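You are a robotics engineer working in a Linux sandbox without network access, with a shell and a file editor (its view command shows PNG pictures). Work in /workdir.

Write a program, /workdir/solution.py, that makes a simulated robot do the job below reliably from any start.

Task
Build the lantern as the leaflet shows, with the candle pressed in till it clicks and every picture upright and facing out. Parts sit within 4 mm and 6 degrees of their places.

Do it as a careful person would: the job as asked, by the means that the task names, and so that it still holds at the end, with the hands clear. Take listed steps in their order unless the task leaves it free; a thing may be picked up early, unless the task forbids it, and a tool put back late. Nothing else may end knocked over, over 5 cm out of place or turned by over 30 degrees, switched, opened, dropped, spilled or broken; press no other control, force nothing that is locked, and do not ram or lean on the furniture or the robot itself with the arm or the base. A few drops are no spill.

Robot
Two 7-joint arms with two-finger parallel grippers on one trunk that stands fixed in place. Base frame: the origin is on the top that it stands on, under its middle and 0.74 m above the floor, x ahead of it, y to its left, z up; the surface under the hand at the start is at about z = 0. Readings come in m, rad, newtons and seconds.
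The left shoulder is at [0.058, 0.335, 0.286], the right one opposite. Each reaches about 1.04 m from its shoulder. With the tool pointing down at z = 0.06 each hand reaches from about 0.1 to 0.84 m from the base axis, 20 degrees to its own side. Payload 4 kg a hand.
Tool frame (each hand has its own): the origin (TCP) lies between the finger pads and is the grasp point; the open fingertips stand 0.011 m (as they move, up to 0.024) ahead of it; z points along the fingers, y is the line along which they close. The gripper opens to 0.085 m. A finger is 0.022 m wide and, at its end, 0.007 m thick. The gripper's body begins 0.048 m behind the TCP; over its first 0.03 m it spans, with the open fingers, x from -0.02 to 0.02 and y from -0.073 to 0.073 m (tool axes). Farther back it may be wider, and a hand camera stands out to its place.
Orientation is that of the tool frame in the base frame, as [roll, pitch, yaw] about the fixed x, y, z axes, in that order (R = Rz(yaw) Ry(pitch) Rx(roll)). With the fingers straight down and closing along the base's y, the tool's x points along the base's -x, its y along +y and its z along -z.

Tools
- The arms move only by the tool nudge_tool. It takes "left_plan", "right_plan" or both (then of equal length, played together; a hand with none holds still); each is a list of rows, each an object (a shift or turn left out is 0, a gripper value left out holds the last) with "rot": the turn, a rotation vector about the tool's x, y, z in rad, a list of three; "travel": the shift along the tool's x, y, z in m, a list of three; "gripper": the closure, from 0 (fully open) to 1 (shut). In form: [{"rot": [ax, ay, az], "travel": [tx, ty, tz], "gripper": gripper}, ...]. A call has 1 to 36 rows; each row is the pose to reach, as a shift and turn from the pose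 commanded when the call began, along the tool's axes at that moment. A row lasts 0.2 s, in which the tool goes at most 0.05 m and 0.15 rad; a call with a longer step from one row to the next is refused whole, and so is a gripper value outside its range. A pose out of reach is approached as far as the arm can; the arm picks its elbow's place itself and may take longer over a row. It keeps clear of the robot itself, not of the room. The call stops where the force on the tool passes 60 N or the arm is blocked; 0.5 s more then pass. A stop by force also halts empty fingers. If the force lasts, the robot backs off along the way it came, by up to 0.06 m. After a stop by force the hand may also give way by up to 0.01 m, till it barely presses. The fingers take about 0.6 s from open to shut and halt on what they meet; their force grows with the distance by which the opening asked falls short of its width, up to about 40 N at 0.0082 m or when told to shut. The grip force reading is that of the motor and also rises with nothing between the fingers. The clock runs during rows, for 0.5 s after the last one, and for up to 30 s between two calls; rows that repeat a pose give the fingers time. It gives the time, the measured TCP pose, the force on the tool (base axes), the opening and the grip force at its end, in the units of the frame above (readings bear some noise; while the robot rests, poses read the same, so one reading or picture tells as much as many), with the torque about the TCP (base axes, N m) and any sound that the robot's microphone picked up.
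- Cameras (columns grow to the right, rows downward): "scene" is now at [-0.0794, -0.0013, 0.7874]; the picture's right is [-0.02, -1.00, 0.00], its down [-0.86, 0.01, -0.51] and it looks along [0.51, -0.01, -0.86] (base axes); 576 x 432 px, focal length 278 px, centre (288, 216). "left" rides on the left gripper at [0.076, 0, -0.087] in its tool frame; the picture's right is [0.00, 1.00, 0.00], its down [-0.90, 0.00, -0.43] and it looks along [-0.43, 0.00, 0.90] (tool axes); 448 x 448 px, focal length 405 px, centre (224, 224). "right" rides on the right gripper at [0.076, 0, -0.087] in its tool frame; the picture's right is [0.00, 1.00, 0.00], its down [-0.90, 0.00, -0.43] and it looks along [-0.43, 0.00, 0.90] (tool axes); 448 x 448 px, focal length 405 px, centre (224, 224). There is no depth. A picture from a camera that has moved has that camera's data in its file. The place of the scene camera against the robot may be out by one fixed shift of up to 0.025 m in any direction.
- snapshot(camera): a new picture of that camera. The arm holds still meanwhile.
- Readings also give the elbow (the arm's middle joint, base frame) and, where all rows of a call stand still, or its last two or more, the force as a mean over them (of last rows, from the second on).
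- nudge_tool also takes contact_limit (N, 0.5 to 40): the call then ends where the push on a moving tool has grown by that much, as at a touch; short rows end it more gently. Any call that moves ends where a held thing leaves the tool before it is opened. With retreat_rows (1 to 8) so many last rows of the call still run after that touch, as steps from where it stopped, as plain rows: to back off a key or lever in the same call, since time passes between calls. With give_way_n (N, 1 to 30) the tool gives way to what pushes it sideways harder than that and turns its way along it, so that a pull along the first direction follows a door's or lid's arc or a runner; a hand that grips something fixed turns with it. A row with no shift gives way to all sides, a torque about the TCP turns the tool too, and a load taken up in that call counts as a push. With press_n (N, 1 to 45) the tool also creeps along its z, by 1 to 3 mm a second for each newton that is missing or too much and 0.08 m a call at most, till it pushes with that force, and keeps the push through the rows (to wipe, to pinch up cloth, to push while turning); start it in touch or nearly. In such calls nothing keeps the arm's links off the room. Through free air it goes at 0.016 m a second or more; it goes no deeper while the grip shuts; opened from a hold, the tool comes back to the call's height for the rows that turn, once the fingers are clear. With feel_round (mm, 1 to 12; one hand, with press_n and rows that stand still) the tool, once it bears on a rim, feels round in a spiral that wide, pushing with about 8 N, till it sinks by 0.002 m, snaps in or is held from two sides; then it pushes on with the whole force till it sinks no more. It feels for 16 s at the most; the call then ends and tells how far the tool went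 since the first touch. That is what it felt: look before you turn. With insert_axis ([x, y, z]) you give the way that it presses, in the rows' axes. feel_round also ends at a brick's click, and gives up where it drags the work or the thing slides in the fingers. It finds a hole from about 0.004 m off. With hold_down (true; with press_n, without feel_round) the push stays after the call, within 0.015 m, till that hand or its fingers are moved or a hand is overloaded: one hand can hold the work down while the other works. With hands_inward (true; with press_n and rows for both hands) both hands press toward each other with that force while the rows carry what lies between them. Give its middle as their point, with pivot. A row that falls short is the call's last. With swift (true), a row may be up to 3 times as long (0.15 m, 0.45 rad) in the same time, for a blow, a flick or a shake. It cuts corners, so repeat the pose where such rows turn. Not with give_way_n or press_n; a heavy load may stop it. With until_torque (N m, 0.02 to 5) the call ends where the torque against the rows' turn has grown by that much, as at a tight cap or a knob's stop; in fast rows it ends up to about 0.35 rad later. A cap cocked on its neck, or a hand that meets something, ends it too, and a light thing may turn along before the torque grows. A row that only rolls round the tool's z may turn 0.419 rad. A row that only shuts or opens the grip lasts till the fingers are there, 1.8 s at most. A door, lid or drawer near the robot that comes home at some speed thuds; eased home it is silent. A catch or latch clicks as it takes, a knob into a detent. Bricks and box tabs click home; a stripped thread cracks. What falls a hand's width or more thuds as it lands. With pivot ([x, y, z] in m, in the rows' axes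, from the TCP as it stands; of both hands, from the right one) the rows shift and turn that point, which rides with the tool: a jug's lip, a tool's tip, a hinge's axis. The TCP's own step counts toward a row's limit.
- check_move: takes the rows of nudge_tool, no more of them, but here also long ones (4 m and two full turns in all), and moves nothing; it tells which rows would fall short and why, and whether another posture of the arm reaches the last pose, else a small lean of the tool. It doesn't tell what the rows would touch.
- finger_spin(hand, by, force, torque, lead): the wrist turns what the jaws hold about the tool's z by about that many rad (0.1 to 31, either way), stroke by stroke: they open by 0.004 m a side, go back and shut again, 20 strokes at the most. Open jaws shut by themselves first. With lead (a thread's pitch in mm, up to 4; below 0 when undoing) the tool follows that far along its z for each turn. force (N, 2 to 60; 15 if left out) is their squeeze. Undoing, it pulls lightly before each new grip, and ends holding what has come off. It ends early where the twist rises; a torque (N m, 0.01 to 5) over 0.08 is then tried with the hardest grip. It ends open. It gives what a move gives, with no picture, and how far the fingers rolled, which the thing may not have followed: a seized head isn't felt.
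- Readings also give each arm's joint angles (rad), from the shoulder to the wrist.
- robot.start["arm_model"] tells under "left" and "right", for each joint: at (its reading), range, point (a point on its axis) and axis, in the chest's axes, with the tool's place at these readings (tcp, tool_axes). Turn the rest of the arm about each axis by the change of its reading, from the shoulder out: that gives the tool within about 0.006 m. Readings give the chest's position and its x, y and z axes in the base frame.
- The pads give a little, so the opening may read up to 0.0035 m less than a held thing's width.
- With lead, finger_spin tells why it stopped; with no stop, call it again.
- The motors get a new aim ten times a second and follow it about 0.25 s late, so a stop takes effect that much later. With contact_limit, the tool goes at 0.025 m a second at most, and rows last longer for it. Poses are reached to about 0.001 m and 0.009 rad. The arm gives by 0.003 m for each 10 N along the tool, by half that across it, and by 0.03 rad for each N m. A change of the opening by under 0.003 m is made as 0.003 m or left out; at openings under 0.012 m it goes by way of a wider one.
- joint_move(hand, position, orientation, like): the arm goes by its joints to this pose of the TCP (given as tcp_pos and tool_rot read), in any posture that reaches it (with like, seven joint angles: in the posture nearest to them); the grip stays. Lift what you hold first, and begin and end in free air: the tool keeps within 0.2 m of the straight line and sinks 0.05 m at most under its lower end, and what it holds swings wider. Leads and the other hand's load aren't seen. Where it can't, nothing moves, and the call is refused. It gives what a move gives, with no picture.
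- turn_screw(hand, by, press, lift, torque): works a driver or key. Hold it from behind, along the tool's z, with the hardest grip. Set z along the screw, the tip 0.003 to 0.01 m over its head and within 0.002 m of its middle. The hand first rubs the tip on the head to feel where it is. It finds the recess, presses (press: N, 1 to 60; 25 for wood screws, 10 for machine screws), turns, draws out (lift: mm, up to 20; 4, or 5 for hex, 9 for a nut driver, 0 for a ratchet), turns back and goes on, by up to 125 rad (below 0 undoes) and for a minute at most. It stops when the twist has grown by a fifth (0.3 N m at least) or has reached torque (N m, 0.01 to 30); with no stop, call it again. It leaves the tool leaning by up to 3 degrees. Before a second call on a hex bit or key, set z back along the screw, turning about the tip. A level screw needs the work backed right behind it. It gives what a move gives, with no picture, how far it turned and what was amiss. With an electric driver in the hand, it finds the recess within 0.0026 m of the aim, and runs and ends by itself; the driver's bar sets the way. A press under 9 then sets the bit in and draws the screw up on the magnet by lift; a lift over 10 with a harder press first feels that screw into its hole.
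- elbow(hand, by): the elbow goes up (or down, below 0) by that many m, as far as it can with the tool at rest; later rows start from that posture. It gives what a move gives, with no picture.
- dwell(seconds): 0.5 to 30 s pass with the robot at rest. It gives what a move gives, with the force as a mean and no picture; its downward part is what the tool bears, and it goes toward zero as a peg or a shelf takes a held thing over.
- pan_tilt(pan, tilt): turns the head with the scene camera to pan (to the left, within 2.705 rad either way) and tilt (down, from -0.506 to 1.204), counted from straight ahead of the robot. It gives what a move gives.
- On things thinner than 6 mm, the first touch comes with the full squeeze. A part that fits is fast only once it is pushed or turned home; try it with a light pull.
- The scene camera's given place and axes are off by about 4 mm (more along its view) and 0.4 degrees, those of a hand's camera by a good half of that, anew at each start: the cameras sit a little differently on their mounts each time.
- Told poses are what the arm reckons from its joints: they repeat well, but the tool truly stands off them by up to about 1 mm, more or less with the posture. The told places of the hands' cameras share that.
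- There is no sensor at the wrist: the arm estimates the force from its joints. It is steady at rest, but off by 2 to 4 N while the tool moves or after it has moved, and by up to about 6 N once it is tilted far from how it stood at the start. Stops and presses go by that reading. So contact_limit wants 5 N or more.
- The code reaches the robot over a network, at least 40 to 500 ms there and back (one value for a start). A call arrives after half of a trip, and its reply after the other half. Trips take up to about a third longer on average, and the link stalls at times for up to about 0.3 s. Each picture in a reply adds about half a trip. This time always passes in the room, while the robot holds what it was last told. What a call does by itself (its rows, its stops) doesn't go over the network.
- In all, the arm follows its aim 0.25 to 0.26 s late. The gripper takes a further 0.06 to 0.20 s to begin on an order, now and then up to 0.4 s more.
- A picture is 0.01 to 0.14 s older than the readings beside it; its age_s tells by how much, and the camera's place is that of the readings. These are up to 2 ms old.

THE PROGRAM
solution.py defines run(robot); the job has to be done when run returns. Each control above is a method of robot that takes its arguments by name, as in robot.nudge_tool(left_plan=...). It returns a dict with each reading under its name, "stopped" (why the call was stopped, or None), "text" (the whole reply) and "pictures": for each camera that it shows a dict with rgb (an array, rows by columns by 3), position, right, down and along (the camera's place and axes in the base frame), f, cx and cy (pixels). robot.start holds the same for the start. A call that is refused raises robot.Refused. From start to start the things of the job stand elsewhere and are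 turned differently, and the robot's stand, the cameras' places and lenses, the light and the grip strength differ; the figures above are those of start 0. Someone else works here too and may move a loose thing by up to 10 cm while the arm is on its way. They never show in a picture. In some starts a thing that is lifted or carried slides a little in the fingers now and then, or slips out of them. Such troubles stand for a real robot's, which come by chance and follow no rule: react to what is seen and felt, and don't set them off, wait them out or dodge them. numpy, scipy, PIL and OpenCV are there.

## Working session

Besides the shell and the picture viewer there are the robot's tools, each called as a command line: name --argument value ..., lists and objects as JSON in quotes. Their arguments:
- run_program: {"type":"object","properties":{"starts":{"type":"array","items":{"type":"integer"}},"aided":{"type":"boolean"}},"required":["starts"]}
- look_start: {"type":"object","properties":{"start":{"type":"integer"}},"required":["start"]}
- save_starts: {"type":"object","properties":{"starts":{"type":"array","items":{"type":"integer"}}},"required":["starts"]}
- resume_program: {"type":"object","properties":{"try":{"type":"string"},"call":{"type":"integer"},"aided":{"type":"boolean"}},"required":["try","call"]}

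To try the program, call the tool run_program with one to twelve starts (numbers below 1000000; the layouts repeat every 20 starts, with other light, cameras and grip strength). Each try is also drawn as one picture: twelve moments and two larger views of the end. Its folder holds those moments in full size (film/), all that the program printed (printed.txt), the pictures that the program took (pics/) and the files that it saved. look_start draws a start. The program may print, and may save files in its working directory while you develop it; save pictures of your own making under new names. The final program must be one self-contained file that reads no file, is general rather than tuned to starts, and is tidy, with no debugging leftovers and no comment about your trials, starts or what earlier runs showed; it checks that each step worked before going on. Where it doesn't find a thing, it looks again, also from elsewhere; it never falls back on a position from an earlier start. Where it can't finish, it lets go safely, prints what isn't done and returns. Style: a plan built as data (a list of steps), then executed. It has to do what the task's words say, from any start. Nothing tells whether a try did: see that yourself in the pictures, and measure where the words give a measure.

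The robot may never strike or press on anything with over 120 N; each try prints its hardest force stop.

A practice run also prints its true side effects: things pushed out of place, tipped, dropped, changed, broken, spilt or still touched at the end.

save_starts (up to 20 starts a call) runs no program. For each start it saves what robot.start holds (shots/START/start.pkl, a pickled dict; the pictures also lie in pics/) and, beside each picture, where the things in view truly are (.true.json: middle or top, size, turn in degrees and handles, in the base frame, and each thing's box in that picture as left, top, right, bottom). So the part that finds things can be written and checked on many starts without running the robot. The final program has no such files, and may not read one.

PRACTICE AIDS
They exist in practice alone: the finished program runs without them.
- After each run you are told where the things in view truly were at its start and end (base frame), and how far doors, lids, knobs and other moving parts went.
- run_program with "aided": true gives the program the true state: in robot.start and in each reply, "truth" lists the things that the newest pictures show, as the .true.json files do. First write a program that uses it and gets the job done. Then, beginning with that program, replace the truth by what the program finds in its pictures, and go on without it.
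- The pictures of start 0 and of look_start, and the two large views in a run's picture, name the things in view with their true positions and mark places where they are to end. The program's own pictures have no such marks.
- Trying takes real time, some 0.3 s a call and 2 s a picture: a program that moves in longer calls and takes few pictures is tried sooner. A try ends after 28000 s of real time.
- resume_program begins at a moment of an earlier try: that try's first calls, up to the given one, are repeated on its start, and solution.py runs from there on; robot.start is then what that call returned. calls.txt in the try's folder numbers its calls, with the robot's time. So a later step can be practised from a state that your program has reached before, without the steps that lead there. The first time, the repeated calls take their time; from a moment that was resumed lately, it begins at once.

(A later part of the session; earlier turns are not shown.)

```bash
cd /workdir; cat src/e_job.py | tail -n +331; cat dev/tail.py
```

```text
        above = part.pose @ grip.pose @ shift(z=-APPROACH)
        arm.jump(shift(z=0.06) @ above)
        arm.set_opening(grip.opening)
        arm.glide(above)
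        view, spread = arm.look(), [0.0015, 0.0015, 0.0005, 0.005, 0.005, 0.02]
        fits = [fit([part], [view], self.scenery(arm, part), shift(*part.middle), spread, reaches)
                for reaches in ((6, 4, 3, 2), (14, 9, 5, 3, 2))]
        move, share = max(fits, key=lambda entry: entry[1])
        if share < GOOD_FIT:
            part.lost = not giver.held
            raise Mishap(f"the {part.kind.name} is not where it was")
        part.pose = move @ part.pose
        tool = part.pose @ grip.pose
        arm.glide(tool @ shift(z=-0.03))
        arm.feel(0.03 * tool[:3, 2], 10)
        if norm(arm.tool[:3, 3] - tool[:3, 3]) < 0.004:
            arm.set_opening(0.0)
        if arm.opening < 0.001 or abs(arm.opening - grip.width) > 0.004:
            arm.set_opening(grip.opening)
            arm.glide(arm.aim @ shift(z=-APPROACH))
            part.lost = not giver.held
            raise Mishap(f"the fingers missed the {part.kind.name}")
        off = inv(arm.tool) @ tool
        arm.grasp = shift(off[0, 3], 0, off[2, 3]) @ turn(y=rotvec(off)[1]) @ inv(grip.pose)
        arm.held, arm.held_width = part, arm.opening
        if not giver.held:
            part.source = part.pose

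    def measure_grasp(self, arm, view):
        """Measure how the held part sits in the fingers; it may have slid. A panel shows only its edge."""
        part, tool = arm.held, arm.tool
        if part.kind.name == "panel":
            return
        others, results = self.scenery(arm, part), []
        for slide in np.array([0, 3, 6, 9, 12, 16, 20, -3, -6, -10]) * MM:
            guess = Thing(part.shape, shift(z=-slide) @ tool @ arm.grasp)
            spread = [0.0005, 0.0003, 0.002, 0.005, 0.005, 0.01]
            move, share = fit([guess], [view], others, tool, spread, (5, 3, 2))
            results.append((share - abs(slide), move @ guess.pose))
        share, pose = max(results, key=lambda result: result[0])
        if share > 0.3:
            part.pose, arm.grasp = pose, inv(tool) @ pose

    def draw_out(self, arm):
        """Lift the part just taken out of whatever it stands in."""
        axis = arm.held.pose[:3, 2]
        arm.slide(0.028 * (axis if axis[2] > 0.98 else np.array([0, 0, 1])), step=0.01)

    def carry(self, arm, goal):
        """Bring the held part over a tool pose, no higher than it takes to clear everything."""
        part = arm.held
        obstacles = self.obstacles(arm, part) + [self.board]
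        for height in np.arange(goal[2, 3], 0.32, 0.01):
            start, end = raised(arm.aim, height), raised(goal, height)
            way = [start, *arm.route(start, end, 0.02)]
            if all(min(Thing(part.shape, T @ arm.grasp).gap(obstacles), Thing(arm.hand.shape, T).gap(obstacles)) > 0.018
                   for T in way) and arm.reaches(*way):
                arm.glide(start)
                self.measure_grasp(arm, arm.look())
                return arm.glide(end)
        return arm.jump(goal)

    def pass_over(self, part, step, giver):
        """Hold the part upright, and let the other hand take it by its top."""
        taker = self.other(giver)
        for _ in range(3):
            tool = self.meeting(giver, giver.grasp)
            if tool is None:
                break
            taker.park()
            giver.jump(tool)
            views = self.look_round(part.middle, 0.3, 3, taker)
            move, share = fit([part], views, [giver.hand], shift(*part.middle), [0.004] * 3 + [0.05] * 3, (12, 8, 5, 3, 2))
            poses = [move @ part.pose] if share > 0.6 else recognise(
                part.kind, views, [giver.hand], grid(part.middle, 0.04, 0.04), False)
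            if not poses:
                break
            self.note(part, poses[0], views)
            giver.grasp = inv(giver.tool) @ part.pose
            choice = self.final_choice(part, step, [taker]) if part.oriented else None
            if choice:
                self.take(part, taker, choice.grip)
                giver.held = None
                giver.set_opening(giver.opening + 0.016)
                giver.glide(giver.aim @ shift(z=-0.08))
                giver.park()
                return choice
        raise Mishap(f"the hands could not pass the {part.kind.name} over")

    def fetch(self, part, step):
        """Get a part into a hand, in a grip from which it can be set in."""
        if not part.oriented and abs(part.pose[2, 0]) < 0.9:
            self.note(part, part.pose, self.look_round(part.middle, 0.28, 4))
        choice = part.oriented and self.final_choice(part, step, self.arms) or self.passing_choice(part)
        if not choice:
            part.lost = True
            raise Mishap(f"no hand can get at the {part.kind.name}")
        self.take(part, choice.arm, choice.grip)
        self.draw_out(choice.arm)
        return choice if choice.grip.final else self.pass_over(part, step, choice.arm)

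    def take_aim(self, arm):
        """Measure the held part and the base in one picture."""
        view = arm.look()
        self.measure_grasp(arm, view)
        return self.follow_base([view], arm.held)

    def set_in(self, part, arm, seat):
        """Carry the held part to its seat and push it in."""
        kind, self.link.clicked = part.kind, False

        def hovering():
            return self.base.pose @ shift(z=kind.lead + HOVER) @ seat @ inv(arm.grasp)

        def height():
            return (part.pose - self.base.pose @ seat)[2, 3]

        self.carry(arm, hovering())
        if not self.take_aim(arm):
            arm.park()
            self.find_lantern(self.other(arm))
            self.carry(arm, hovering())
            self.take_aim(arm)
        for offset in TRIAL_OFFSETS:
            arm.glide(hovering(), step=0.02)
            self.take_aim(arm)
            arm.glide(shift(*np.multiply(offset, MM), -0.004) @ hovering())
            arm.feel([0, 0, -height() - kind.depth], kind.push)
            if height() > 0.002:
                self.measure_grasp(arm, arm.look())
            if height() < 0.45 * kind.lead or (kind.name == "candle" and self.link.clicked):
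                return
            arm.slide([0, 0, kind.lead + HOVER - height()], step=0.01)
        raise Mishap(f"the {kind.name} would not go in")

    def let_go(self, arm):
        """Open the fingers and lift them clear."""
        arm.held = None
        arm.set_opening(arm.opening + 0.014)
        arm.slide([0, 0, 0.03], step=0.01)
        arm.slide([0, 0, 0.07])

    def height_over_seat(self, part, seat, views):
        """How high the pictures show a part over its seat, or None if they don't show it there."""
        self.follow_base(views, part)
        frame, results = self.base.pose @ seat, []
        play = 0.002 if part.kind.name == "roof" else 0.0004
        for height in np.arange(0, min(part.kind.lead + 0.002, 0.04), 0.003):
            guess = Thing(part.shape, shift(z=height) @ frame)
            move, share = fit([guess], views, self.things(part), guess.pose, [play, play, 0.002, 0.01, 0.01, 0.02])
            results.append((share - min(15 * height, 0.1), move @ guess.pose))
        share, pose = max(results, key=lambda result: result[0])
        off = inv(frame) @ pose
        return off[2, 3] if share > GOOD_FIT and norm(off[:2, 3]) < 0.003 and norm(rotvec(off)) < 0.05 else None

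    def is_framed(self, part, seat, views):
        """Whether a panel shows its picture upright to the outside, between posts that stand straight."""
        pose = self.base.pose @ seat
        seen, others = read_picture(pose, views, self.things(part)), self.things(part) + [Thing(PANEL, pose)]
        for post in [t for t in self.built if t.shape is POST and norm((t.pose - pose)[:2, 3]) < 0.05]:
            move, share = fit([post], views, [t for t in others if t is not post], post.pose,
                              [0.0005] * 3 + [0.03] * 3, (10, 7, 5, 3, 2))
            if share < GOOD_FIT or norm(rotvec(move)[:2]) > 0.045:
                return False
        return seen is not None and np.allclose(seen, pose)

    def press(self, part, seat):
        """Press a part home with the fingertips."""
        opening = 0.016 if part.kind.name == "candle" else 0.0
        crown = self.base.pose @ seat @ shift(z=part.kind.crown + fingertip(opening))
        for arm, angle in itertools.product(self.arms, QUARTERS):
            tool = crown @ turn(z=angle) @ DOWN
            if arm.reaches(tool, raised(tool, TRAVEL)) and self.is_clear(arm, part, tool, opening, 2 * MM):
                self.other(arm).park()
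                arm.jump(tool)
                arm.set_opening(opening)
                arm.glide(shift(z=0.05) @ tool)
                arm.feel([0, 0, -0.065], part.kind.push + 8)
                return arm.rise()

    def sits(self, part, seat, views):
        """Whether the pictures show a part home in its seat; the candle must have clicked."""
        height = self.height_over_seat(part, seat, views)
        return (height is not None and height < 0.002
                and (part.kind.name != "candle" or self.link.clicked)
                and (part.kind.name != "panel" or self.is_framed(part, seat, views)))

    def secure(self, part, seat):
        """Look at a seat from all round and, if the part stands high in it, press it home. Tells whether it sits."""
        middle = apply(self.base.pose @ seat, part.shape.middle)
        views = self.look_round(middle, 0.3, 4)
        if self.sits(part, seat, views):
            return True
        if self.height_over_seat(part, seat, views) is None:
            return False
        self.press(part, seat)
        return self.sits(part, seat, self.look_round(middle, 0.3, 4))

    def put_back(self, arm):
        """Return the held part to where it came from, or else lower it till it stands on something."""
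        part = arm.held
        places = [part.source @ turn(z=a) @ inv(arm.grasp) for a in QUARTERS[::2] if part.source is not None]
        places = [T for T in places if lean(T) < 1.1 and arm.reaches(T, raised(T, TRAVEL))]
        arm.rise()
        if places:
            self.carry(arm, shift(z=0.03) @ places[0])
            arm.glide(shift(z=0.03) @ places[0])
        arm.feel([0, 0, -apply(part.pose, part.shape.skin)[:, 2].min()], 8)
        part.lost = True
        self.let_go(arm)

    def clear_hands(self):
        """Put down whatever is held, and lift both hands."""
        for arm in sorted(self.arms, key=lambda a: a.held is not None):
            try:
                if arm.held:
                    self.other(arm).park()
                    self.put_back(arm)
                arm.rise()
            except Mishap as mishap:
                print(f"While clearing the hands, {mishap}.")

    # ------------------------------------------------------------ the steps

    def place(self, part, step):
        """One go at a step. Tells whether the part sits."""
        if part.lost and part.source is not None and norm((part.pose - self.base.pose @ step.seat)[:2, 3]) < 0.02:
            if self.secure(part, step.seat):
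                return True
        if part.lost:
            self.find_again(part)
        choice = self.fetch(part, step)
        arm = choice.arm
        self.set_in(part, arm, choice.seat)
        self.let_go(arm)
        aside = shift(*0.07 * (self.base.pose @ step.seat)[:3, 0] * (part.kind.name == "panel")) @ arm.aim
        if arm.reaches(aside):
            arm.glide(aside)
        part.lost = True
        return self.sits(part, choice.seat, [arm.look()]) or self.secure(part, choice.seat)

    def perform(self, step):
        part = min((p for p in self.loose if p.kind.name == step.kind),
                   key=lambda p: (p.lost, norm(p.middle - self.base.middle)))
        if self.persist(step.name, lambda: self.place(part, step)):
            self.loose.remove(part)
            self.built.append(Thing(part.shape, self.base.pose @ step.seat, part.colour))

    def persist(self, name, action):
        """Repeat an action till it works, clearing up after each mishap."""
        for _ in range(ATTEMPTS):
            try:
                if action():
                    return True
                print(f"{name}: it does not sit as it should.")
            except Mishap as mishap:
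                print(f"{name}: {mishap}.")
            self.clear_hands()
        raise Stuck(f"{name} failed {ATTEMPTS} times")


def run(robot):
    builder, undone = Builder(robot), list(PLAN)
    try:
        builder.persist("survey", builder.survey)
        while undone:
            builder.perform(undone[0])
            undone.pop(0)
    except Stuck as reason:
        print(f"Stopped: {reason}. Not done: {', '.join(step.name for step in undone)}.")
        builder.clear_hands()
    else:
        print("The lantern is built.")
    for arm in builder.arms:
        try:
            if not arm.held:
                arm.park()
        except Mishap as mishap:
            print(f"While parking, {mishap}.")


# ======== dev only ========
import builtins, pickle, time, traceback, sys
from PIL import Image
np.set_printoptions(precision=4, suppress=True, linewidth=200)
_S = dict(n=0, t0=time.time(), truth=[], link=None)
def log(*a):
    with open('log.txt', 'a') as f: builtins.print(f"{_S['link'].readings['time_s'] if _S['link'] else 0:6.1f}", *a, file=f)
def print(*a):
    log('PRINT', *a); builtins.print(*a)
def mm(v): return np.round(np.array(v) * 1000, 1)
def desc(T): return f"{mm(T[:3, 3])} r{np.round(rotvec(T), 3)}"
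_call = Link.call
def call(self, control, *a, **k):
    _S['link'] = self
    r = _call(self, control, *a, **k); _S['reply'] = r
    heard = [l for l in r['text'].splitlines() if l.startswith('heard')]
    if r['stopped'] or heard: log('   ', control, str(r['stopped'])[:110], heard)
    return r
Link.call = call
_look = Arm.look
def look(self):
    v = _look(self); _S['n'] += 1; r = dict(_S['reply'])
    v.name = f"{_S['n']:03d}"; v.truth = r.get('truth', [])
    r.update(tool=self.tool, opening=self.opening, mount=self.mount, why=sys._getframe(1).f_code.co_name)
    b = _S.get('b')
    if b: r['things'] = [(next((k for k, x in KINDS.items() if x.shape is t.shape), 'fix'), t.pose) for t in b.things()]
    pickle.dump(r, open(f'v_{v.name}.pkl', 'wb')); _S['view'] = v
    return v
Arm.look = look
def tr(name, near):
    c = [o for o in getattr(_S.get('view'), 'truth', []) if name in o['name']]
    if not c: return ''
    o = min(c, key=lambda o: norm(np.array(o['centre']) - near))
    return f"| true-est {mm(np.array(o['centre']) - near)} tilt {o['tilt']} yaw {o['yaw']}"
_fit = fit
def fit(things, views, others, frame, spread, reaches=(5, 3, 2, 2)):
    move, share = _fit(things, views, others, frame, spread, reaches)
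    _S.setdefault('shares', []).append(round(share, 2)); _S.setdefault('tilts', []).append(round(float(norm(rotvec(move)[:2])), 3))
    return move, share
def wrapm(name, after):
    f = getattr(Builder, name)
    def g(self, *a, **k):
        _S['b'] = self; _S['shares'] = []
        pre = dict(base=self.base.pose.copy() if self.base else None, grasp=a[0].grasp if a and isinstance(a[0], Arm) else None, t=time.time())
        r = f(self, *a, **k)
        after(self, r, pre, *a)
        return r
    setattr(Builder, name, g)
vn = lambda: getattr(_S.get('view'), 'name', '')
wrapm('calibrate', lambda b, r, p, arm: log('calib', arm.name, desc(arm.mount), 'base', desc(b.base.pose), tr('base', b.base.middle)))
wrapm('survey', lambda b, r, p: [log('board', desc(b.board.pose))] + [log('part', x.kind.name, desc(x.pose), 'lost' * x.lost, 'unread' * (not x.oriented)) for x in b.loose])
wrapm('follow_base', lambda b, r, p, *a: log('   base', vn(), _S['shares'], mm(b.base.pose[:2, 3] - p['base'][:2, 3]), round(rotvec(b.base.pose)[2], 4), tr('base', b.base.middle)))
wrapm('measure_grasp', lambda b, r, p, arm, v: log('   grasp', vn(), max(_S['shares'], default=0), 'foot', mm(arm.grasp[:3, 3]), 'd', mm((arm.grasp - p['grasp'])[:3, 3]), mm(rotvec(arm.grasp @ inv(p['grasp']))), tr(arm.held.kind.name, arm.held.middle)))
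wrapm('take', lambda b, r, p, part, arm, grip: log('take', part.kind.name, arm.name, vn(), _S['shares'], 'head', round(heading(arm.tool), 2), 'lean', round(lean(arm.tool), 2), 'final' * grip.final, 'w', arm.opening, b.link.readings[arm.name + '_grasp_force'], desc(part.pose), tr(part.kind.name, part.middle)))
wrapm('set_in', lambda b, r, p, part, arm, seat: log('set', part.kind.name, 'head', round(heading(arm.tool), 2), 'off', mm((part.pose - b.base.pose @ seat)[:3, 3]), 'F', b.link.readings[arm.name + '_wrist_force']))
wrapm('height_over_seat', lambda b, r, p, part, *a: log('seat', part.kind.name, vn(), _S['shares'][1:4], None if r is None else mm(r), tr(part.kind.name, part.middle)))
wrapm('find_again', lambda b, r, p, part: log('found', part.kind.name, vn(), max(_S['shares']), desc(part.pose), 'up', np.round(part.pose[:3, 2], 2), 'x', np.round(part.pose[:3, 0], 2), part.oriented, tr(part.kind.name, part.middle), round(time.time() - p['t'])))
_ltm = motif_score
def motif_score(*a):
    r = _ltm(*a); _S.setdefault('motif', []).append(round(float(r), 2)); return r
_rp = read_picture
def read_picture(pose, views, others):
    _S['motif'] = []; r = _rp(pose, views, others)
    log('   motif', np.array(_S['motif']).reshape(4, -1).max(1, initial=0)); return r
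wrapm('is_framed', lambda b, r, p, *a: log('   framed', r, _S['shares'], _S['tilts'][-2:]))
wrapm('press', lambda b, r, p, part, *a: log('PRESSED', part.kind.name))
wrapm('put_back', lambda b, r, p, *a: log('PUT BACK'))
wrapm('find_lantern', lambda b, r, p, *a: log('LANTERN FOUND', desc(b.base.pose)))
_run = run
def run(robot):
    try: _run(robot)
    except Exception:
        log(traceback.format_exc()); builtins.print(traceback.format_exc()[-500:])
    log('real', round(time.time() - _S['t0']))
```

run_program --starts '[0,5,6,11,14,19]' --aided true

```text
start 0: the program ran to its end; ended at 458 s after 270 calls; force stops 0; side effects: none; picture: runs/015_start0/film.png
truly, at the start (base frame, m): grooved post middle [0.275, 0.225, 0.062], turned -90.0 degrees; grooved post middle [0.275, 0.3, 0.062], turned -90.0 degrees; grooved post middle [0.395, 0.225, 0.062], turned -90.0 degrees; grooved post middle [0.395, 0.3, 0.062], turned -90.0 degrees; picture panel middle [0.266, -0.2, 0.052], turned -90.0 degrees; picture panel middle [0.267, -0.325, 0.052], turned -90.0 degrees; picture panel middle [0.396, -0.2, 0.052], turned -90.0 degrees; picture panel middle [0.397, -0.325, 0.052], turned -90.0 degrees; lantern roof middle [0.415, 0.12, 0.042], turned -90.0 degrees; electric candle middle [0.26, 0.1, 0.035], turned -90.0 degrees; lantern leaflet middle [0.633, -0.043, 0.133], turned -89.0 degrees; lantern base middle [0.335, -0.04, 0.025], turned -90.0 degrees; lantern kit board middle [0.345, -0.04, 0.013], turned -90.0 degrees
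truly, at the end (base frame, m): grooved post middle [0.293, -0.082, 0.07], turned -90.0 degrees; grooved post middle [0.293, 0.002, 0.07], turned -180.0 degrees; picture panel middle [0.293, -0.04, 0.078], turned -90.0 degrees; lantern roof middle [0.337, -0.04, 0.15], turned -90.0 degrees; lantern base middle [0.335, -0.04, 0.025], turned -90.0 degrees; lantern kit board middle [0.345, -0.04, 0.013], turned -90.0 degrees; lantern leaflet middle [0.633, -0.043, 0.133], turned -89.0 degrees
The lantern is built.

start 5: the program ran to its end; ended at 712 s after 323 calls; force stops 0; side effects: none; picture: runs/015_start5/film.png
truly, at the start (base frame, m): grooved post middle [0.225, 0.225, 0.062], turned -90.0 degrees; grooved post middle [0.225, 0.3, 0.062], turned -90.0 degrees; grooved post middle [0.345, 0.225, 0.062], turned -90.0 degrees; grooved post middle [0.345, 0.3, 0.062], turned -90.0 degrees; picture panel middle [0.216, -0.2, 0.052], turned -90.0 degrees; picture panel middle [0.216, -0.325, 0.052], turned -90.0 degrees; picture panel middle [0.346, -0.2, 0.052], turned -90.0 degrees; picture panel middle [0.346, -0.325, 0.052], turned -90.0 degrees; lantern roof middle [0.365, 0.12, 0.042], turned -90.0 degrees; electric candle middle [0.21, 0.1, 0.035], turned -90.0 degrees; lantern leaflet middle [0.559, -0.098, 0.133], turned -90.0 degrees; lantern base middle [0.285, -0.04, 0.025], turned -90.0 degrees; lantern kit board middle [0.295, -0.04, 0.013], turned -90.0 degrees
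truly, at the end (base frame, m): grooved post middle [0.243, -0.082, 0.07], turned -90.0 degrees; grooved post middle [0.243, 0.002, 0.07], turned -180.0 degrees; picture panel middle [0.243, -0.04, 0.078], turned -90.0 degrees; lantern roof middle [0.286, -0.04, 0.15], turned -90.0 degrees; lantern base middle [0.285, -0.04, 0.025], turned -90.0 degrees; lantern kit board middle [0.295, -0.04, 0.013], turned -90.0 degrees
left panel: no hand can get at the panel.
The lantern is built.

start 6: the program ran to its end; ended at 541 s after 274 calls; force stops 0; side effects: none; picture: runs/015_start6/film.png
truly, at the start (base frame, m): grooved post middle [0.275, 0.175, 0.062], turned -90.0 degrees; grooved post middle [0.275, 0.25, 0.062], turned -90.0 degrees; grooved post middle [0.395, 0.175, 0.062], turned -90.0 degrees; grooved post middle [0.395, 0.25, 0.062], turned -90.0 degrees; picture panel middle [0.267, -0.25, 0.052], turned -90.0 degrees; picture panel middle [0.267, -0.375, 0.052], turned -90.0 degrees; picture panel middle [0.397, -0.25, 0.052], turned -90.0 degrees; picture panel middle [0.397, -0.375, 0.052], turned -90.0 degrees; lantern roof middle [0.415, 0.07, 0.042], turned -90.0 degrees; electric candle middle [0.26, 0.05, 0.035], turned -90.0 degrees; lantern leaflet middle [0.627, -0.153, 0.133], turned -93.0 degrees; lantern base middle [0.335, -0.09, 0.025], turned -90.0 degrees; lantern kit board middle [0.345, -0.09, 0.013], turned -90.0 degrees
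truly, at the end (base frame, m): grooved post middle [0.293, -0.132, 0.07], turned -90.0 degrees; grooved post middle [0.293, -0.048, 0.07], turned -180.0 degrees; picture panel middle [0.293, -0.09, 0.078], turned -90.0 degrees; lantern roof middle [0.336, -0.09, 0.15], turned -90.0 degrees; lantern base middle [0.335, -0.09, 0.025], turned -90.0 degrees
The lantern is built.

start 11: the program ran to its end; ended at 425 s after 186 calls; force stops 0; side effects: none; picture: runs/015_start11/film.png
truly, at the start (base frame, m): grooved post middle [0.225, 0.225, 0.062], turned -90.0 degrees; grooved post middle [0.225, 0.3, 0.062], turned -90.0 degrees; grooved post middle [0.345, 0.225, 0.062], turned -90.0 degrees; grooved post middle [0.345, 0.3, 0.062], turned -90.0 degrees; picture panel middle [0.216, -0.2, 0.052], turned -90.0 degrees; picture panel middle [0.217, -0.325, 0.052], turned -90.0 degrees; picture panel middle [0.346, -0.2, 0.052], turned -90.0 degrees; picture panel middle [0.347, -0.325, 0.052], turned -90.0 degrees; lantern roof middle [0.365, 0.12, 0.042], turned -90.0 degrees; electric candle middle [0.21, 0.1, 0.035], turned -90.0 degrees; lantern leaflet middle [0.575, -0.04, 0.133], turned -90.0 degrees; lantern base middle [0.285, -0.04, 0.025], turned -90.0 degrees; lantern kit board middle [0.295, -0.04, 0.013], turned -90.0 degrees
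truly, at the end (base frame, m): grooved post middle [0.243, -0.082, 0.07], turned -89.0 degrees; grooved post middle [0.189, 0.133, 0.016], turned -130.0 degrees; grooved post middle [0.327, -0.082, 0.07], turned -180.0 degrees; grooved post middle [0.345, 0.3, 0.062], turned -90.0 degrees; picture panel middle [0.217, -0.2, 0.052], turned -90.0 degrees; picture panel middle [0.217, -0.325, 0.052], turned -90.0 degrees; picture panel middle [0.347, -0.2, 0.052], turned -90.0 degrees; picture panel middle [0.347, -0.325, 0.052], turned -90.0 degrees; lantern roof middle [0.365, 0.12, 0.042], turned -90.0 degrees; electric candle middle [0.285, -0.04, 0.061], turned -90.0 degrees; lantern leaflet middle [0.575, -0.04, 0.133], turned -90.0 degrees; lantern base middle [0.285, -0.04, 0.025], turned -90.0 degrees; lantern kit board middle [0.295, -0.04, 0.013], turned -90.0 degrees
front left post: the post slipped out of the left hand.
front left post: the left arm fell short: out of reach.
front left post: the left arm fell short: out of reach.
front left post: the left arm fell short: out of reach.
front left post: the left arm fell short: out of reach.
front left post: the left arm fell short: out of reach.
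front left post: the left arm fell short: out of reach.
front left post: the left arm fell short: out of reach.
Stopped: front left post failed 8 times. Not done: front left post, back left post, back panel, left panel, right panel, front panel, roof.

start 14: the program ran to its end; ended at 709 s after 360 calls; force stops 0; side effects: none; picture: runs/015_start14/film.png
truly, at the start (base frame, m): grooved post middle [0.275, 0.175, 0.062], turned -90.0 degrees; grooved post middle [0.275, 0.25, 0.062], turned -90.0 degrees; grooved post middle [0.395, 0.175, 0.062], turned -90.0 degrees; grooved post middle [0.395, 0.25, 0.062], turned -90.0 degrees; picture panel middle [0.267, -0.25, 0.052], turned -90.0 degrees; picture panel middle [0.267, -0.375, 0.052], turned -90.0 degrees; picture panel middle [0.397, -0.25, 0.052], turned -90.0 degrees; picture panel middle [0.397, -0.375, 0.052], turned -90.0 degrees; lantern roof middle [0.415, 0.07, 0.042], turned -90.0 degrees; electric candle middle [0.26, 0.05, 0.035], turned -90.0 degrees; lantern leaflet middle [0.625, -0.09, 0.133], turned -90.0 degrees; lantern base middle [0.335, -0.09, 0.025], turned -90.0 degrees; lantern kit board middle [0.345, -0.09, 0.013], turned -90.0 degrees
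truly, at the end (base frame, m): grooved post middle [0.292, -0.049, 0.07], turned -180.0 degrees; grooved post middle [0.292, -0.133, 0.07], turned -90.0 degrees; picture panel middle [0.292, -0.091, 0.078], turned -90.0 degrees; lantern roof middle [0.335, -0.09, 0.15], turned -90.0 degrees
right panel: it does not sit as it should.
The lantern is built.

start 19: the program ran to its end; ended at 542 s after 277 calls; force stops 0; side effects: none; picture: runs/015_start19/film.png
truly, at the start (base frame, m): grooved post middle [0.225, 0.225, 0.062], turned -90.0 degrees; grooved post middle [0.225, 0.3, 0.062], turned -90.0 degrees; grooved post middle [0.345, 0.225, 0.062], turned -90.0 degrees; grooved post middle [0.345, 0.3, 0.062], turned -90.0 degrees; picture panel middle [0.216, -0.2, 0.052], turned -90.0 degrees; picture panel middle [0.217, -0.325, 0.052], turned -90.0 degrees; picture panel middle [0.346, -0.2, 0.052], turned -90.0 degrees; picture panel middle [0.347, -0.325, 0.052], turned -90.0 degrees; lantern roof middle [0.365, 0.12, 0.042], turned -90.0 degrees; electric candle middle [0.21, 0.1, 0.035], turned -90.0 degrees; lantern leaflet middle [0.575, -0.04, 0.133], turned -90.0 degrees; lantern base middle [0.285, -0.04, 0.025], turned -90.0 degrees; lantern kit board middle [0.295, -0.04, 0.013], turned -90.0 degrees
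truly, at the end (base frame, m): grooved post middle [0.243, -0.082, 0.07], turned -90.0 degrees; grooved post middle [0.243, 0.002, 0.07], turned -180.0 degrees; picture panel middle [0.243, -0.04, 0.078], turned -90.0 degrees; lantern roof middle [0.286, -0.04, 0.15], turned -90.0 degrees; lantern leaflet middle [0.575, -0.04, 0.133], turned -90.0 degrees; lantern base middle [0.285, -0.04, 0.025], turned -90.0 degrees; lantern kit board middle [0.295, -0.04, 0.013], turned -90.0 degrees
survey: the lantern's base is not in sight.
The lantern is built.
```

```bash
cd /workdir; ls runs | tail -8; grep -v "grasp\|  base" runs/015_start11/log.txt | cut -c1-230 | head -80
```

```text
013_start5
014_start5
015_start0
015_start11
015_start14
015_start19
015_start5
015_start6
  56.7 calib right [ 1.   0.2 -3. ] r[-0.001  0.003 -0.002] base [285.1 -40.7   8. ] r[ 0.     0.    -0.001] | true-est [-0.1  0.7  0. ] tilt 0 yaw -90.0
 101.4 calib left [ 1.1  1.6 -3.2] r[-0.004  0.003 -0.004] base [285.  -39.4   8. ] r[0.    0.    0.002] | true-est [-0.  -0.6  0. ] tilt 0 yaw -90.0
 101.4    motif [0.   0.82 0.   0.13]
 101.4    motif [0.79 0.   0.14 0.  ]
 180.6    motif [0.82 0.12 0.14 0.  ]
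 180.6    motif [0.78 0.12 0.15 0.  ]
 180.6 board [294.9 -40.1  -1.4] r[ 0.    -0.001  0.   ]
 180.6 part roof [365.1 120.5   8. ] r[-0.    -0.002  1.571]  
 180.6 part post [344.6 300.7   8. ] r[-0.     0.002 -1.563]  
 180.6 part post [224.5 225.2   8. ] r[-0.002 -0.002 -3.124]  
 180.6 part post [344.7 225.8   8. ] r[-0.002  0.002 -3.131]  
 180.6 part post [224.7 300.4   8. ] r[-0.     0.001 -1.574]  
 180.6 part panel [ 345.2 -200.5    8. ] r[ 0.049 -0.002  3.139]  
 180.6 part panel [ 345.2 -325.8    8. ] r[0.047 0.007 3.141]  
 180.6 part candle [209.7 100.5   8. ] r[0.    0.001 0.   ]  
 180.6 part panel [ 215.2 -200.6    8. ] r[0.05  0.003 3.14 ]  
 180.6 part panel [ 214.9 -325.2    8. ] r[0.053 0.001 3.141]  
 209.3 take candle left 024 [0.68, 0.69] head 1.57 lean 0.0 final w 0.038 42.8 [209.7 100.4   9.2] r[ 0.001  0.002 -0.001] | true-est [ 0.3 -0.3 -0.2] tilt 0 yaw -90.0
 219.8     nudge_tool stopped in row 9 (left hand): the force on the tool changed by as much as was asked; the commanded pose now li ['heard: snap']
 219.8 set candle head 1.57 off [-0.3 -0.5  0.5] F [-0.7, 2.4, 0.6]
 224.5 seat candle 028 [0.64, 0.64, 0.65] 1.4 | true-est [ 0.3 -0.2 -0.5] tilt 0 yaw -90.0
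 237.9 take post left 029 [0.86, 0.86] head -3.14 lean 0.12 final w 0.016 42.5 [224.4 225.4   7.8] r[ 0.002 -0.001 -3.136] | true-est [ 0.6 -0.4  0.5] tilt 0 yaw -90.0
 250.9     nudge_tool stopped in row 11 (left hand): the force on the tool changed by as much as was asked; the commanded pose now l []
 250.9 set post head -3.13 off [-0.1  0.2  0.1] F [-0.9, 0.7, -0.1]
 255.6 seat post 033 [0.87, 0.86, 0.6] -0.5 | true-est [ 0.3 -0.6  0.2] tilt 0 yaw -89.0
 272.2 take post left 034 [0.85, 0.85] head 1.58 lean 0.0 final w 0.016 42.8 [344.9 225.4   8.1] r[ 0.    -0.001 -3.134] | true-est [ 0.1 -0.5  0.2] tilt 0 yaw -90.0
 286.2     nudge_tool stopped in row 11 (left hand): the force on the tool changed by as much as was asked; the commanded pose now l []
 286.2 set post head 0.0 off [-0.3 -0.3 -0.6] F [-1.6, 0.7, 0.8]
 290.8 seat post 038 [0.82, 0.81, 0.54] -0.1 | true-est [ 0.2 -0.4  0.9] tilt 0 yaw -180.0
 307.4 take post left 039 [0.86, 0.86] head 3.14 lean 0.25 final w 0.016 43.2 [224.7 300.5   7.8] r[ 0.002 -0.002 -1.573] | true-est [ 0.5 -0.5  0.5] tilt 0 yaw -90.0
 313.1     nudge_tool stopped in row 9 (left hand): the held thing left the tool; the commanded pose is now the measured one []
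 313.1 PRINT front left post: the post slipped out of the left hand.
 360.7 found post 046 0.8 [226.8 171.9  16.5] r[ 1.749  0.745 -1.754] up [-0.7  -0.72  0.  ] x [-0.  0. -1.] True | true-est [-0.4 -0.4 -0.5] tilt 90 yaw -130.0 62
 383.1 PRINT front left post: the left arm fell short: out of reach.
 388.9 PRINT front left post: the left arm fell short: out of reach.
 394.8 PRINT front left post: the left arm fell short: out of reach.
 400.8 PRINT front left post: the left arm fell short: out of reach.
 406.8 PRINT front left post: the left arm fell short: out of reach.
 412.8 PRINT front left post: the left arm fell short: out of reach.
 418.7 PRINT front left post: the left arm fell short: out of reach.
 420.2 PRINT Stopped: front left post failed 8 times. Not done: front left post, back left post, back panel, left panel, right panel, front panel, roof.
 424.9 real 501
```

```bash
cd /workdir; grep -v "grasp\|  base" runs/015_start14/log.txt | cut -c1-210 | tail -n +17
```

```text
 110.9 part candle [260.2  50.3   8. ] r[0.    0.001 0.   ]  
 151.6 take candle left 017 [0.76, 0.76] head 1.57 lean 0.0 final w 0.038 28.8 [259.9  49.9   8.8] r[ 0.002  0.001 -0.   ] | true-est [0.1 0.1 0.2] tilt 0 yaw -90.0
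 161.9     nudge_tool None ['heard: snap']
 161.9 set candle head 1.57 off [-0.1  0.7  0. ] F [-4.4, 5.8, 21.4]
 167.1 seat candle 021 [0.68, 0.67, 0.67] 0.8 | true-est [ 0.2 -0.1 -0. ] tilt 0 yaw -84.0
 180.8 take post left 022 [0.9, 0.9] head -3.14 lean 0.0 final w 0.016 29.4 [395.6 175.1   8.1] r[ 0.    -0.003  1.569] | true-est [-0.5 -0.   0.2] tilt 0 yaw -90.0
 195.1     nudge_tool stopped in row 11 (left hand): the force on the tool changed by as much as was asked; the commanded pose now l []
 195.1 set post head 3.14 off [-0.2 -0.2  0.2] F [-1.0, 1.4, 0.7]
 199.7 seat post 026 [0.87, 0.87, 0.86] 0.4 | true-est [-0.3  0.1  0.1] tilt 0 yaw -90.0
 215.6 take post left 027 [0.89, 0.89] head 1.57 lean 0.0 final w 0.016 28.8 [275.2 174.8   8. ] r[-0.003 -0.001  3.141] | true-est [-0.   0.2  0.3] tilt 0 yaw -90.0
 230.9     nudge_tool stopped in row 11 (left hand): the force on the tool changed by as much as was asked; the commanded pose now l []
 230.9 set post head 0.0 off [-0.1 -0.3  0.8] F [-0.2, 0.7, 0.7]
 235.5 seat post 031 [0.86, 0.86, 0.58] 0.5 | true-est [-0.1  0.  -0.5] tilt 0 yaw -180.0
 252.9 take post left 032 [0.86, 0.86] head -3.14 lean 0.0 final w 0.016 28.6 [275.5 249.7   7.9] r[ 0.003  0.    -1.571] | true-est [-0.4  0.4  0.4] tilt 0 yaw -90.0
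 265.8     nudge_tool stopped in row 11 (left hand): the force on the tool changed by as much as was asked; the commanded pose now l []
 265.8 set post head 1.57 off [-0.  -0.5  0.4] F [-0.3, 0.6, 1.7]
 270.7 seat post 036 [0.84, 0.84, 0.54] 0.4 | true-est [ 0.1  0.4 -0.1] tilt 0 yaw 180.0
 282.9 take post left 037 [0.89, 0.89] head 3.13 lean 0.0 final w 0.016 29.0 [395.7 250.    8. ] r[-0.003 -0.003  3.134] | true-est [-0.6  0.1  0.3] tilt 0 yaw -90.0
 296.6     nudge_tool stopped in row 11 (left hand): the force on the tool changed by as much as was asked; the commanded pose now l []
 296.6 set post head 1.58 off [-0.5 -0.2  0.3] F [-0.9, -0.3, 1.8]
 301.3 seat post 041 [0.84, 0.84, 0.54] 0.2 | true-est [ 0.1  0.4 -0. ] tilt 0 yaw -180.0
 327.4 take panel right 042 [0.84, 0.84] head 1.58 lean 0.03 final w 0.0028 23.9 [ 395.7 -249.2    8.3] r[-0.051  0.003 -3.138] | true-est [-0.1 -0.8 -0.2] tilt 2 yaw -90.0
 345.1 set panel head -1.57 off [-0.5 -0.4 19.4] F [-0.3, 1.3, 0.1]
 350.7 seat panel 047 [0.91, 0.92, 0.9] 1.3 | true-est [ -0.1  -0.6 -19.4] tilt 0 yaw 90.0
 350.7    motif [0.62 0.   0.   0.  ]
 350.7    framed True [0.92, 0.85] [0.008, 0.005]
 362.6 take panel right 048 [0.61, 0.61] head -1.57 lean 0.04 final w 0.0028 24.4 [ 265.5 -249.     8.2] r[ 0.062 -0.002  3.14 ] | true-est [-0.2 -1.  -0.1] tilt 2 yaw -90.0
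 377.0 set panel head -3.13 off [-0.4 -0.5 19.9] F [-1.7, -0.3, 1.3]
 382.5 seat panel 053 [0.94, 0.93, 0.64] -0.1 | true-est [ -1.   -0.1 -19.9] tilt 0 yaw 180.0
 382.5    motif [0.63 0.   0.   0.  ]
 382.5    framed True [0.92, 0.79] [0.008, 0.006]
 395.4 take panel right 054 [0.81, 0.81] head 1.57 lean 0.03 final w 0.0028 23.2 [ 395.6 -374.8    8.3] r[-0.05  -0.002 -3.138] | true-est [ 0.  -0.3 -0.3] tilt 2 yaw -90.0
 409.8 set panel head -3.14 off [ 0.5 -0.1 20.6] F [-0.3, 0.2, 0.5]
 415.2 seat panel 059 [0.14, 0.08, 0.35] 20.4 | true-est [ 0.2 -0.6 -0.6] tilt 0 yaw 0.0
 438.5 seat panel 063 [0.22, 0.38, 0.38] 19.8 | true-est [ 0.2 -0.6 -0.6] tilt 0 yaw 0.0
 438.5 seat panel 063 [0.22, 0.37, 0.39] 19.8 | true-est [ 0.2 -0.6 -0.6] tilt 0 yaw 0.0
 458.4     nudge_tool stopped in row 17 (right hand): the force on the tool changed by as much as was asked; the commanded pose now  []
 459.8 PRESSED panel
 477.4 seat panel 067 [0.83, 0.83, 0.82] 0.2 | true-est [  0.2   0.4 -20.6] tilt 0 yaw -1.0
 477.4    motif [0.76 0.14 0.07 0.06]
 477.4    framed False [0.38] [0.014, 0.014]
 477.4 PRINT right panel: it does not sit as it should.
 504.2 seat panel 071 [0.84, 0.84, 0.57] -0.4 | true-est [  0.2   0.4 -20.6] tilt 0 yaw -1.0
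 504.2    motif [0.75 0.07 0.07 0.07]
 504.2    framed False [0.39] [0.014, 0.017]
 504.2 seat panel 071 [0.84, 0.84, 0.48] -0.4 | true-est [  0.2   0.4 -20.6] tilt 0 yaw -1.0
 524.6     nudge_tool stopped in row 17 (right hand): the force on the tool changed by as much as was asked; the commanded pose now  []
 526.0 PRESSED panel
 543.9 seat panel 075 [0.8, 0.79, 0.79] -0.0 | true-est [  0.2   0.4 -20.6] tilt 1 yaw -1.0
 543.9    motif [0.75 0.18 0.05 0.1 ]
 543.9    framed False [0.4, 0.36] [0.019, 0.014]
 595.4    motif [0.81 0.   0.1  0.05]
 595.4 found panel 081 0.86 [ 337.3 -130.    33.4] r[-0.009 -0.015 -1.581] up [-0.    0.02  1.  ] x [-0.01 -1.    0.02] True | true-est [-0.1 -0.7  0.6] tilt 1 yaw -1.0 54
 613.0 take panel right 082 [0.84, 0.84] head 3.14 lean 0.02 final w 0.0032 23.8 [ 337.2 -130.2   33.5] r[-0.01  -0.015 -1.576] | true-est [-0.  -0.5  0.5] tilt 1 yaw -1.0
 624.5 set panel head -3.14 off [ 0.1 -0.3 19.7] F [-0.9, 0.9, 0.7]
 630.1 seat panel 087 [0.95, 0.93, 0.64] 0.5 | true-est [ -1.   -1.1 -19.7] tilt 0 yaw 0.0
 630.1    motif [0.66 0.   0.   0.  ]
 630.1    framed True [0.92, 0.69] [0.007, 0.005]
 642.7 take panel right 088 [0.86, 0.86] head 1.57 lean 0.13 final w 0.0028 23.6 [ 265.7 -374.4    8.2] r[-0.054  0.006 -3.138] | true-est [-0.2 -0.5 -0.2] tilt 2 yaw -90.0
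 656.6 set panel head 1.58 off [ 0.  -0.1 19.6] F [-1.0, 0.2, 0.4]
 661.9 seat panel 093 [0.96, 0.94, 0.63] 0.5 | true-est [ -1.4  -0.4 -19.6] tilt 0 yaw -90.0
 661.9    motif [0.67 0.   0.01 0.  ]
 661.9    framed True [0.73, 0.82] [0.0, 0.006]
 688.5 take roof left 094 [0.84, 0.85] head 1.57 lean 0.0 final w 0.0216 28.7 [415.5  69.6   8.2] r[ 0.001 -0.002  1.57 ] | true-est [-0.4  0.4  0.3] tilt 0 yaw -90.0
 699.8     nudge_tool stopped in row 8 (left hand): the force on the tool changed by as much as was asked; the commanded pose now li []
 699.8 set roof head 1.56 off [ 0.3 -1.   0.6] F [0.2, 0.2, -0.1]
 704.8 seat roof 098 [0.88, 0.88, 0.88] 0.3 | true-est [-0.5  1.8 -0.1] tilt 0 yaw -90.0
 704.8 PRINT The lantern is built.
 708.5 real 797
```

```bash
cd /workdir; tail -n 50 runs/015_start11/calls.txt | cut -c1-260 | head -30; ls runs/015_start11 | head -8
```

```text
137 308.7 s nudge_tool
138 309.9 s nudge_tool
139 310.1 s snapshot
140 313.1 s nudge_tool
141 314.5 s nudge_tool
142 319.4 s joint_move
143 320.9 s nudge_tool
144 321.7 s nudge_tool
145 321.9 s snapshot
146 325.2 s nudge_tool
147 325.4 s snapshot
148 328.8 s nudge_tool
149 328.9 s snapshot
150 352.6 s joint_move
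151 353.7 s nudge_tool
152 353.8 s snapshot
153 357.2 s nudge_tool
154 357.4 s snapshot
155 360.7 s nudge_tool
156 360.9 s snapshot
157 375.6 s nudge_tool
158 380.2 s joint_move
159 381.4 s nudge_tool
160 383.1 s nudge_tool
161 384.5 s nudge_tool
162 386.5 s joint_move
163 387.3 s nudge_tool
164 388.9 s nudge_tool
165 390.4 s nudge_tool
166 392.3 s joint_move
calls.txt
film
film.png
log.txt
pics
printed.txt
solution.py
v_001.pkl
```

```bash
cd /workdir; for s in 0 5 6 19; do echo == $s; grep "PRINT\|framed\|PRESS\|found\|calib\|board\|real" runs/015_start$s/log.txt | cut -c1-150; done
```

```text
== 0
  53.4 calib right [0.7 0.7 3.3] r[ 0.001  0.004 -0.006] base [335.4 -39.7   8. ] r[0.    0.    0.003] | true-est [-0.4 -0.3  0. ] tilt 0 yaw -90.0
  99.3 calib left [-0.4 -1.2 -0.4] r[ 0.002 -0.001 -0.005] base [334.5 -39.5   8. ] r[ 0.     0.    -0.001] | true-est [ 0.5 -0.5  0. ] tilt 0 yaw -90
  99.3 board [345.  -39.9  -0.6] r[ 0.001 -0.001  0.002]
 320.8    framed True [0.9, 0.82] [0.008, 0.005]
 350.3    framed True [0.89, 0.79] [0.009, 0.002]
 380.7    framed True [0.93, 0.72] [0.007, 0.004]
 412.7    framed True [0.91, 0.85] [0.006, 0.0]
 449.7 PRINT The lantern is built.
 457.6 real 560
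== 5
  68.1 calib right [-0.7 -1.2  0.7] r[-0.002 -0.001  0.005] base [284.1 -39.4   8. ] r[ 0.     0.    -0.003] | true-est [ 0.9 -0.6  0. ] tilt 0 yaw -9
 115.5 calib left [-0.2 -1.7  1. ] r[ 0.002 -0.005 -0.   ] base [285.2 -39.8   8. ] r[0.    0.    0.002] | true-est [-0.2 -0.2  0. ] tilt 0 yaw -90.0
 165.4 board [294.  -39.3  -1.7] r[ 0.    -0.002 -0.003]
 404.8    framed True [0.93, 0.85] [0.005, 0.004]
 404.8 PRINT left panel: no hand can get at the panel.
 545.8 found panel 066 0.77 [ 214.3 -199.5    7.7] r[ 0.052 -0.002  3.137] up [ 0.03 -0.    1.  ] x [-1.    0.    0.03] True | true-est [ 0.3 -0.5  0.
 590.6    framed True [0.93, 0.81] [0.006, 0.002]
 627.1    framed True [0.94, 0.75] [0.006, 0.004]
 675.4    framed True [0.75, 0.85] [0.002, 0.009]
 707.5 PRINT The lantern is built.
 711.7 real 811
== 6
  70.9 calib right [ 2.1  1.5 -1.1] r[-0.001  0.    -0.002] base [334.9 -88.4   8. ] r[ 0.     0.    -0.001] | true-est [ 0.1 -1.6  0. ] tilt 0 yaw -9
 121.7 calib left [-0.5 -1.   2.3] r[-0.005 -0.003 -0.001] base [336.  -90.7   8. ] r[0.    0.    0.001] | true-est [-1.   0.7  0. ] tilt 0 yaw -90.0
 121.7 board [345.4 -89.4  -2.1] r[ 0.    -0.001 -0.003]
 380.0    framed True [0.91, 0.89] [0.004, 0.001]
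 415.9    framed True [0.91, 0.84] [0.008, 0.005]
 452.7    framed True [0.92, 0.78] [0.002, 0.001]
 489.8    framed True [0.81, 0.87] [0.004, 0.006]
 536.4 PRINT The lantern is built.
 540.4 real 640
== 19
   4.9 PRINT survey: the lantern's base is not in sight.
  62.1 calib right [-0.1 -0.9 -6.8] r[-0.002 -0.001  0.002] base [284.7 -40.7   8. ] r[0.    0.    0.001] | true-est [0.3 0.7 0. ] tilt 0 yaw -90.0
 120.3 calib left [-1.2  0.3 -1. ] r[ 0.    -0.001  0.003] base [285.3 -39.4   8. ] r[0.    0.    0.002] | true-est [-0.3 -0.6  0. ] tilt 0 yaw -90.0
 120.3 board [295.  -40.2  -1.5] r[-0.001 -0.001 -0.001]
 381.5    framed True [0.86, 0.75] [0.005, 0.003]
 417.4    framed True [0.86, 0.74] [0.005, 0.002]
 454.1    framed True [0.89, 0.61] [0.003, 0.002]
 502.8    framed True [0.63, 0.74] [0.003, 0.009]
 537.2 PRINT The lantern is built.
 541.5 real 641
```

```bash
cd /workdir; head -22 runs/015_start19/calls.txt; head -5 runs/015_start19/log.txt | cut -c1-250; ls runs/015_start19/pics | head; cat dev/lib.py dev/plan.py dev/show.py dev/ed.py
```

```text
1 3.6 s joint_move
2 4.9 s pan_tilt
3 5.2 s snapshot
4 11.7 s pan_tilt
5 12.0 s snapshot
6 20.1 s joint_move
7 21.3 s nudge_tool
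8 21.6 s snapshot
9 25.7 s nudge_tool
10 27.0 s joint_move
11 28.4 s nudge_tool
12 28.7 s snapshot
13 31.6 s nudge_tool
14 31.9 s snapshot
15 35.5 s nudge_tool
16 35.8 s snapshot
17 39.4 s nudge_tool
18 39.7 s snapshot
19 41.7 s nudge_tool
20 52.3 s joint_move
21 53.3 s nudge_tool
22 53.6 s snapshot
   4.9 PRINT survey: the lantern's base is not in sight.
  62.1 calib right [-0.1 -0.9 -6.8] r[-0.002 -0.001  0.002] base [284.7 -40.7   8. ] r[0.    0.    0.001] | true-est [0.3 0.7 0. ] tilt 0 yaw -90.0
 120.3 calib left [-1.2  0.3 -1. ] r[ 0.    -0.001  0.003] base [285.3 -39.4   8. ] r[0.    0.    0.002] | true-est [-0.3 -0.6  0. ] tilt 0 yaw -90.0
 120.3    motif [0.84 0.06 0.13 0.  ]
 120.3    motif [0.8  0.   0.16 0.  ]
000_left.json
000_left.png
000_right.json
000_right.png
000_scene.json
000_scene.png
003_scene.json
003_scene.png
012_scene.json
012_scene.png
import glob, pickle, sys, os
for f in sorted(glob.glob('/workdir/src/[a-c]_*.py')): exec(compile(open(f).read(), f, 'exec'))
from PIL import Image, ImageDraw
np.set_printoptions(precision=3, suppress=True, linewidth=200)
RUNS = sorted([d for d in glob.glob('/workdir/runs/00[67]_*') if os.path.exists(d + '/v_9roof_done.pkl')], key=lambda d: int(d.split('start')[1]))
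HELD = dict(candle=(0.0375, .2, .35), post=(0.016, .6, .6), panel=(0.003, .7, .8), roof=(0.0216, .4, .4))
import functools
@functools.lru_cache(None)
def told_mount(d, cam):
    r = pickle.load(open(f"/workdir/shots/{d.split('start')[1]}/start.pkl", 'rb'))
    T = np.eye(4); T[:3, :3] = Rotation.from_euler('xyz', r[cam + '_tool_rot']).as_matrix(); T[:3, 3] = r[cam + '_tcp_pos']
    return inv(T) @ View(r['pictures'][cam]).told
from types import SimpleNamespace as NS
def load(d, name, mounts=None):
    r = pickle.load(open(f'{d}/v_{name}.pkl', 'rb'))
    (cam, pic), = r['pictures'].items()
    m = (mounts or {}).get(cam, r.get('mount', np.eye(4)))
    if cam == 'scene': v = View(pic)
    elif 'tool' in r: v = View(pic, NS(mount=m, tool=r['tool'], opening=r['opening']))
    else:
        T = View(pic).told @ inv(told_mount(d, cam))
        kind = next((k for k in HELD if k in name), None); ph = name.split('_')[-1]
        w = 0.085 if kind is None else HELD[kind][0] if ph in ('shut', 'lift', 'over', 'hover') else 0.085 * (1 - HELD[kind][2 if ph == 'done' else 1])
        v = View(pic, NS(mount=m, tool=T, opening=w))
    v.reply = r; v.cam = cam; v.raw = pic['rgb']
    if v.arm: v.tool = v.arm.tool
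    return v
def truth(v, name, near=None):
    c = [o for o in v.reply.get('truth', []) if name in o['name']]
    if not c: return None
    near = v.tool[:3, 3] if near is None else near
    return min(c, key=lambda o: np.linalg.norm(np.array(o['centre'])[:2] - near[:2]))
def draw(v, things, crop=None, S=448, label='', cols=((0, 255, 255), (255, 0, 255), (255, 255, 0))):
    x, y, s = crop or (224, 224, 448)
    im = Image.fromarray(v.raw).crop((x - s // 2, y - s // 2, x + s // 2, y + s // 2)).resize((S, S), Image.BICUBIC)
    d = ImageDraw.Draw(im); k = S / s
    f = lambda p: (p + 0.5 - [x - s // 2, y - s // 2]) * k
    for i, t in enumerate(things):
        pts, _ = v.samples([t], [o for o in things if o is not t])
        for p in f(v.project(pts)): d.point(list(p), fill=cols[i % len(cols)])
    d.text((3, 3), label, fill=(255, 255, 0))
    return im
def sheet(ims, cols=3, name='z'):
    S = ims[0].width
    W = Image.new('RGB', (S * cols, ims[0].height * ((len(ims) + cols - 1) // cols)))
    for k, im in enumerate(ims): W.paste(im, (k % cols * S, k // cols * ims[0].height))
    W.save(f'/workdir/tmp/{name}.png')
import glob, pickle, time
for f in sorted(glob.glob('/workdir/src/[a-e]_*.py')): exec(compile(open(f).read(), f, 'exec'))
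from types import SimpleNamespace as NS
np.set_printoptions(precision=3, suppress=True, linewidth=200)
def builder(s, bx, by):
    b = Builder(NS(start=pickle.load(open(f'/workdir/shots/{s}/start.pkl', 'rb'))))
    b.board = Thing(BOARD, shift(bx, by)); b.base = Thing(BASE, shift(bx - 0.01, by, 0.008), 'brown')
    def add(name, x, y, T=np.eye(4)):
        k = KINDS[name]; p = shift(bx + x * MM, by + y * MM, 0.008)
        b.loose.append(Part(k.shape, p @ T, k.colour, k))
        if k.holder: b.fixtures.append(Thing(k.holder, p))
    add('roof', 70, 160); add('candle', -85, 140)
    for x in (-70, 50):
        for y in (265, 340): add('post', x, y)
    for x in (-80, 50):
        for y in (-160, -285): add('panel', x, y, turn(z=PI) @ turn(y=-0.035))
    return b
if __name__ == '__main__':
  for s, bx, by in ((0, .345, -.04), (1, .345, .01), (3, .345, -.14), (6, .345, -.09), (5, .295, -.04)):
    b = builder(s, bx, by); t = time.time(); out = []
    for step in PLAN:
        part = min((p for p in b.loose if p.kind.name == step.kind), key=lambda p: (p.lost, norm(p.middle - b.base.middle)))
        c = b.final_choice(part, step, b.arms)
        out.append(f"{step.kind[:3]}({part.pose[0,3]:.2f},{part.pose[1,3]:.2f}) " + (f"{c.arm.name[0]} {lean(part.pose @ c.grip.pose):.2f} {heading(part.pose @ c.grip.pose):.1f}>{heading(b.base.pose @ c.seat @ c.grip.pose):.1f}" if c else 'NONE'))
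        b.loose.remove(part); b.built.append(Thing(part.shape, b.base.pose @ step.seat, part.colour))
    print(bx, by, round(time.time() - t), ' | '.join(out))
import sys
exec(open('/workdir/dev/lib.py').read())
d = glob.glob('/workdir/runs/' + sys.argv[1] + '*')[0] if not os.path.isdir(sys.argv[1]) else sys.argv[1]
S = int(os.environ.get('S', 400)); over = int(os.environ.get('O', 0)); cols = int(os.environ.get('C', 3))
ims = []
for n in sys.argv[2:]:
    v = load(d, n.zfill(3))
    things = [Thing(KINDS[k].shape, T) for k, T in v.reply.get('things', []) if k in KINDS] if over else []
    ims.append(draw(v, things, None, S, n + ' ' + v.cam + ' ' + v.reply['why']))
sheet(ims, cols)
A, M, V, R, J, T = 'src/a_geom.py', 'src/b_models.py', 'src/c_vision.py', 'src/d_arm.py', 'src/e_job.py', 'dev/tail.py'
def sub(f, a, b):
    s = open(f).read(); assert s.count(a) == 1, (s.count(a), a); open(f, 'w').write(s.replace(a, b))
def swap(f, start, end, new):
    """replace from start (inclusive) up to end (exclusive)"""
    s = open(f).read(); assert s.count(start) == 1, (s.count(start), start); i = s.index(start); j = s.index(end, i + 1) if end else len(s)
    open(f, 'w').write(s[:i] + new + s[j:])
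```

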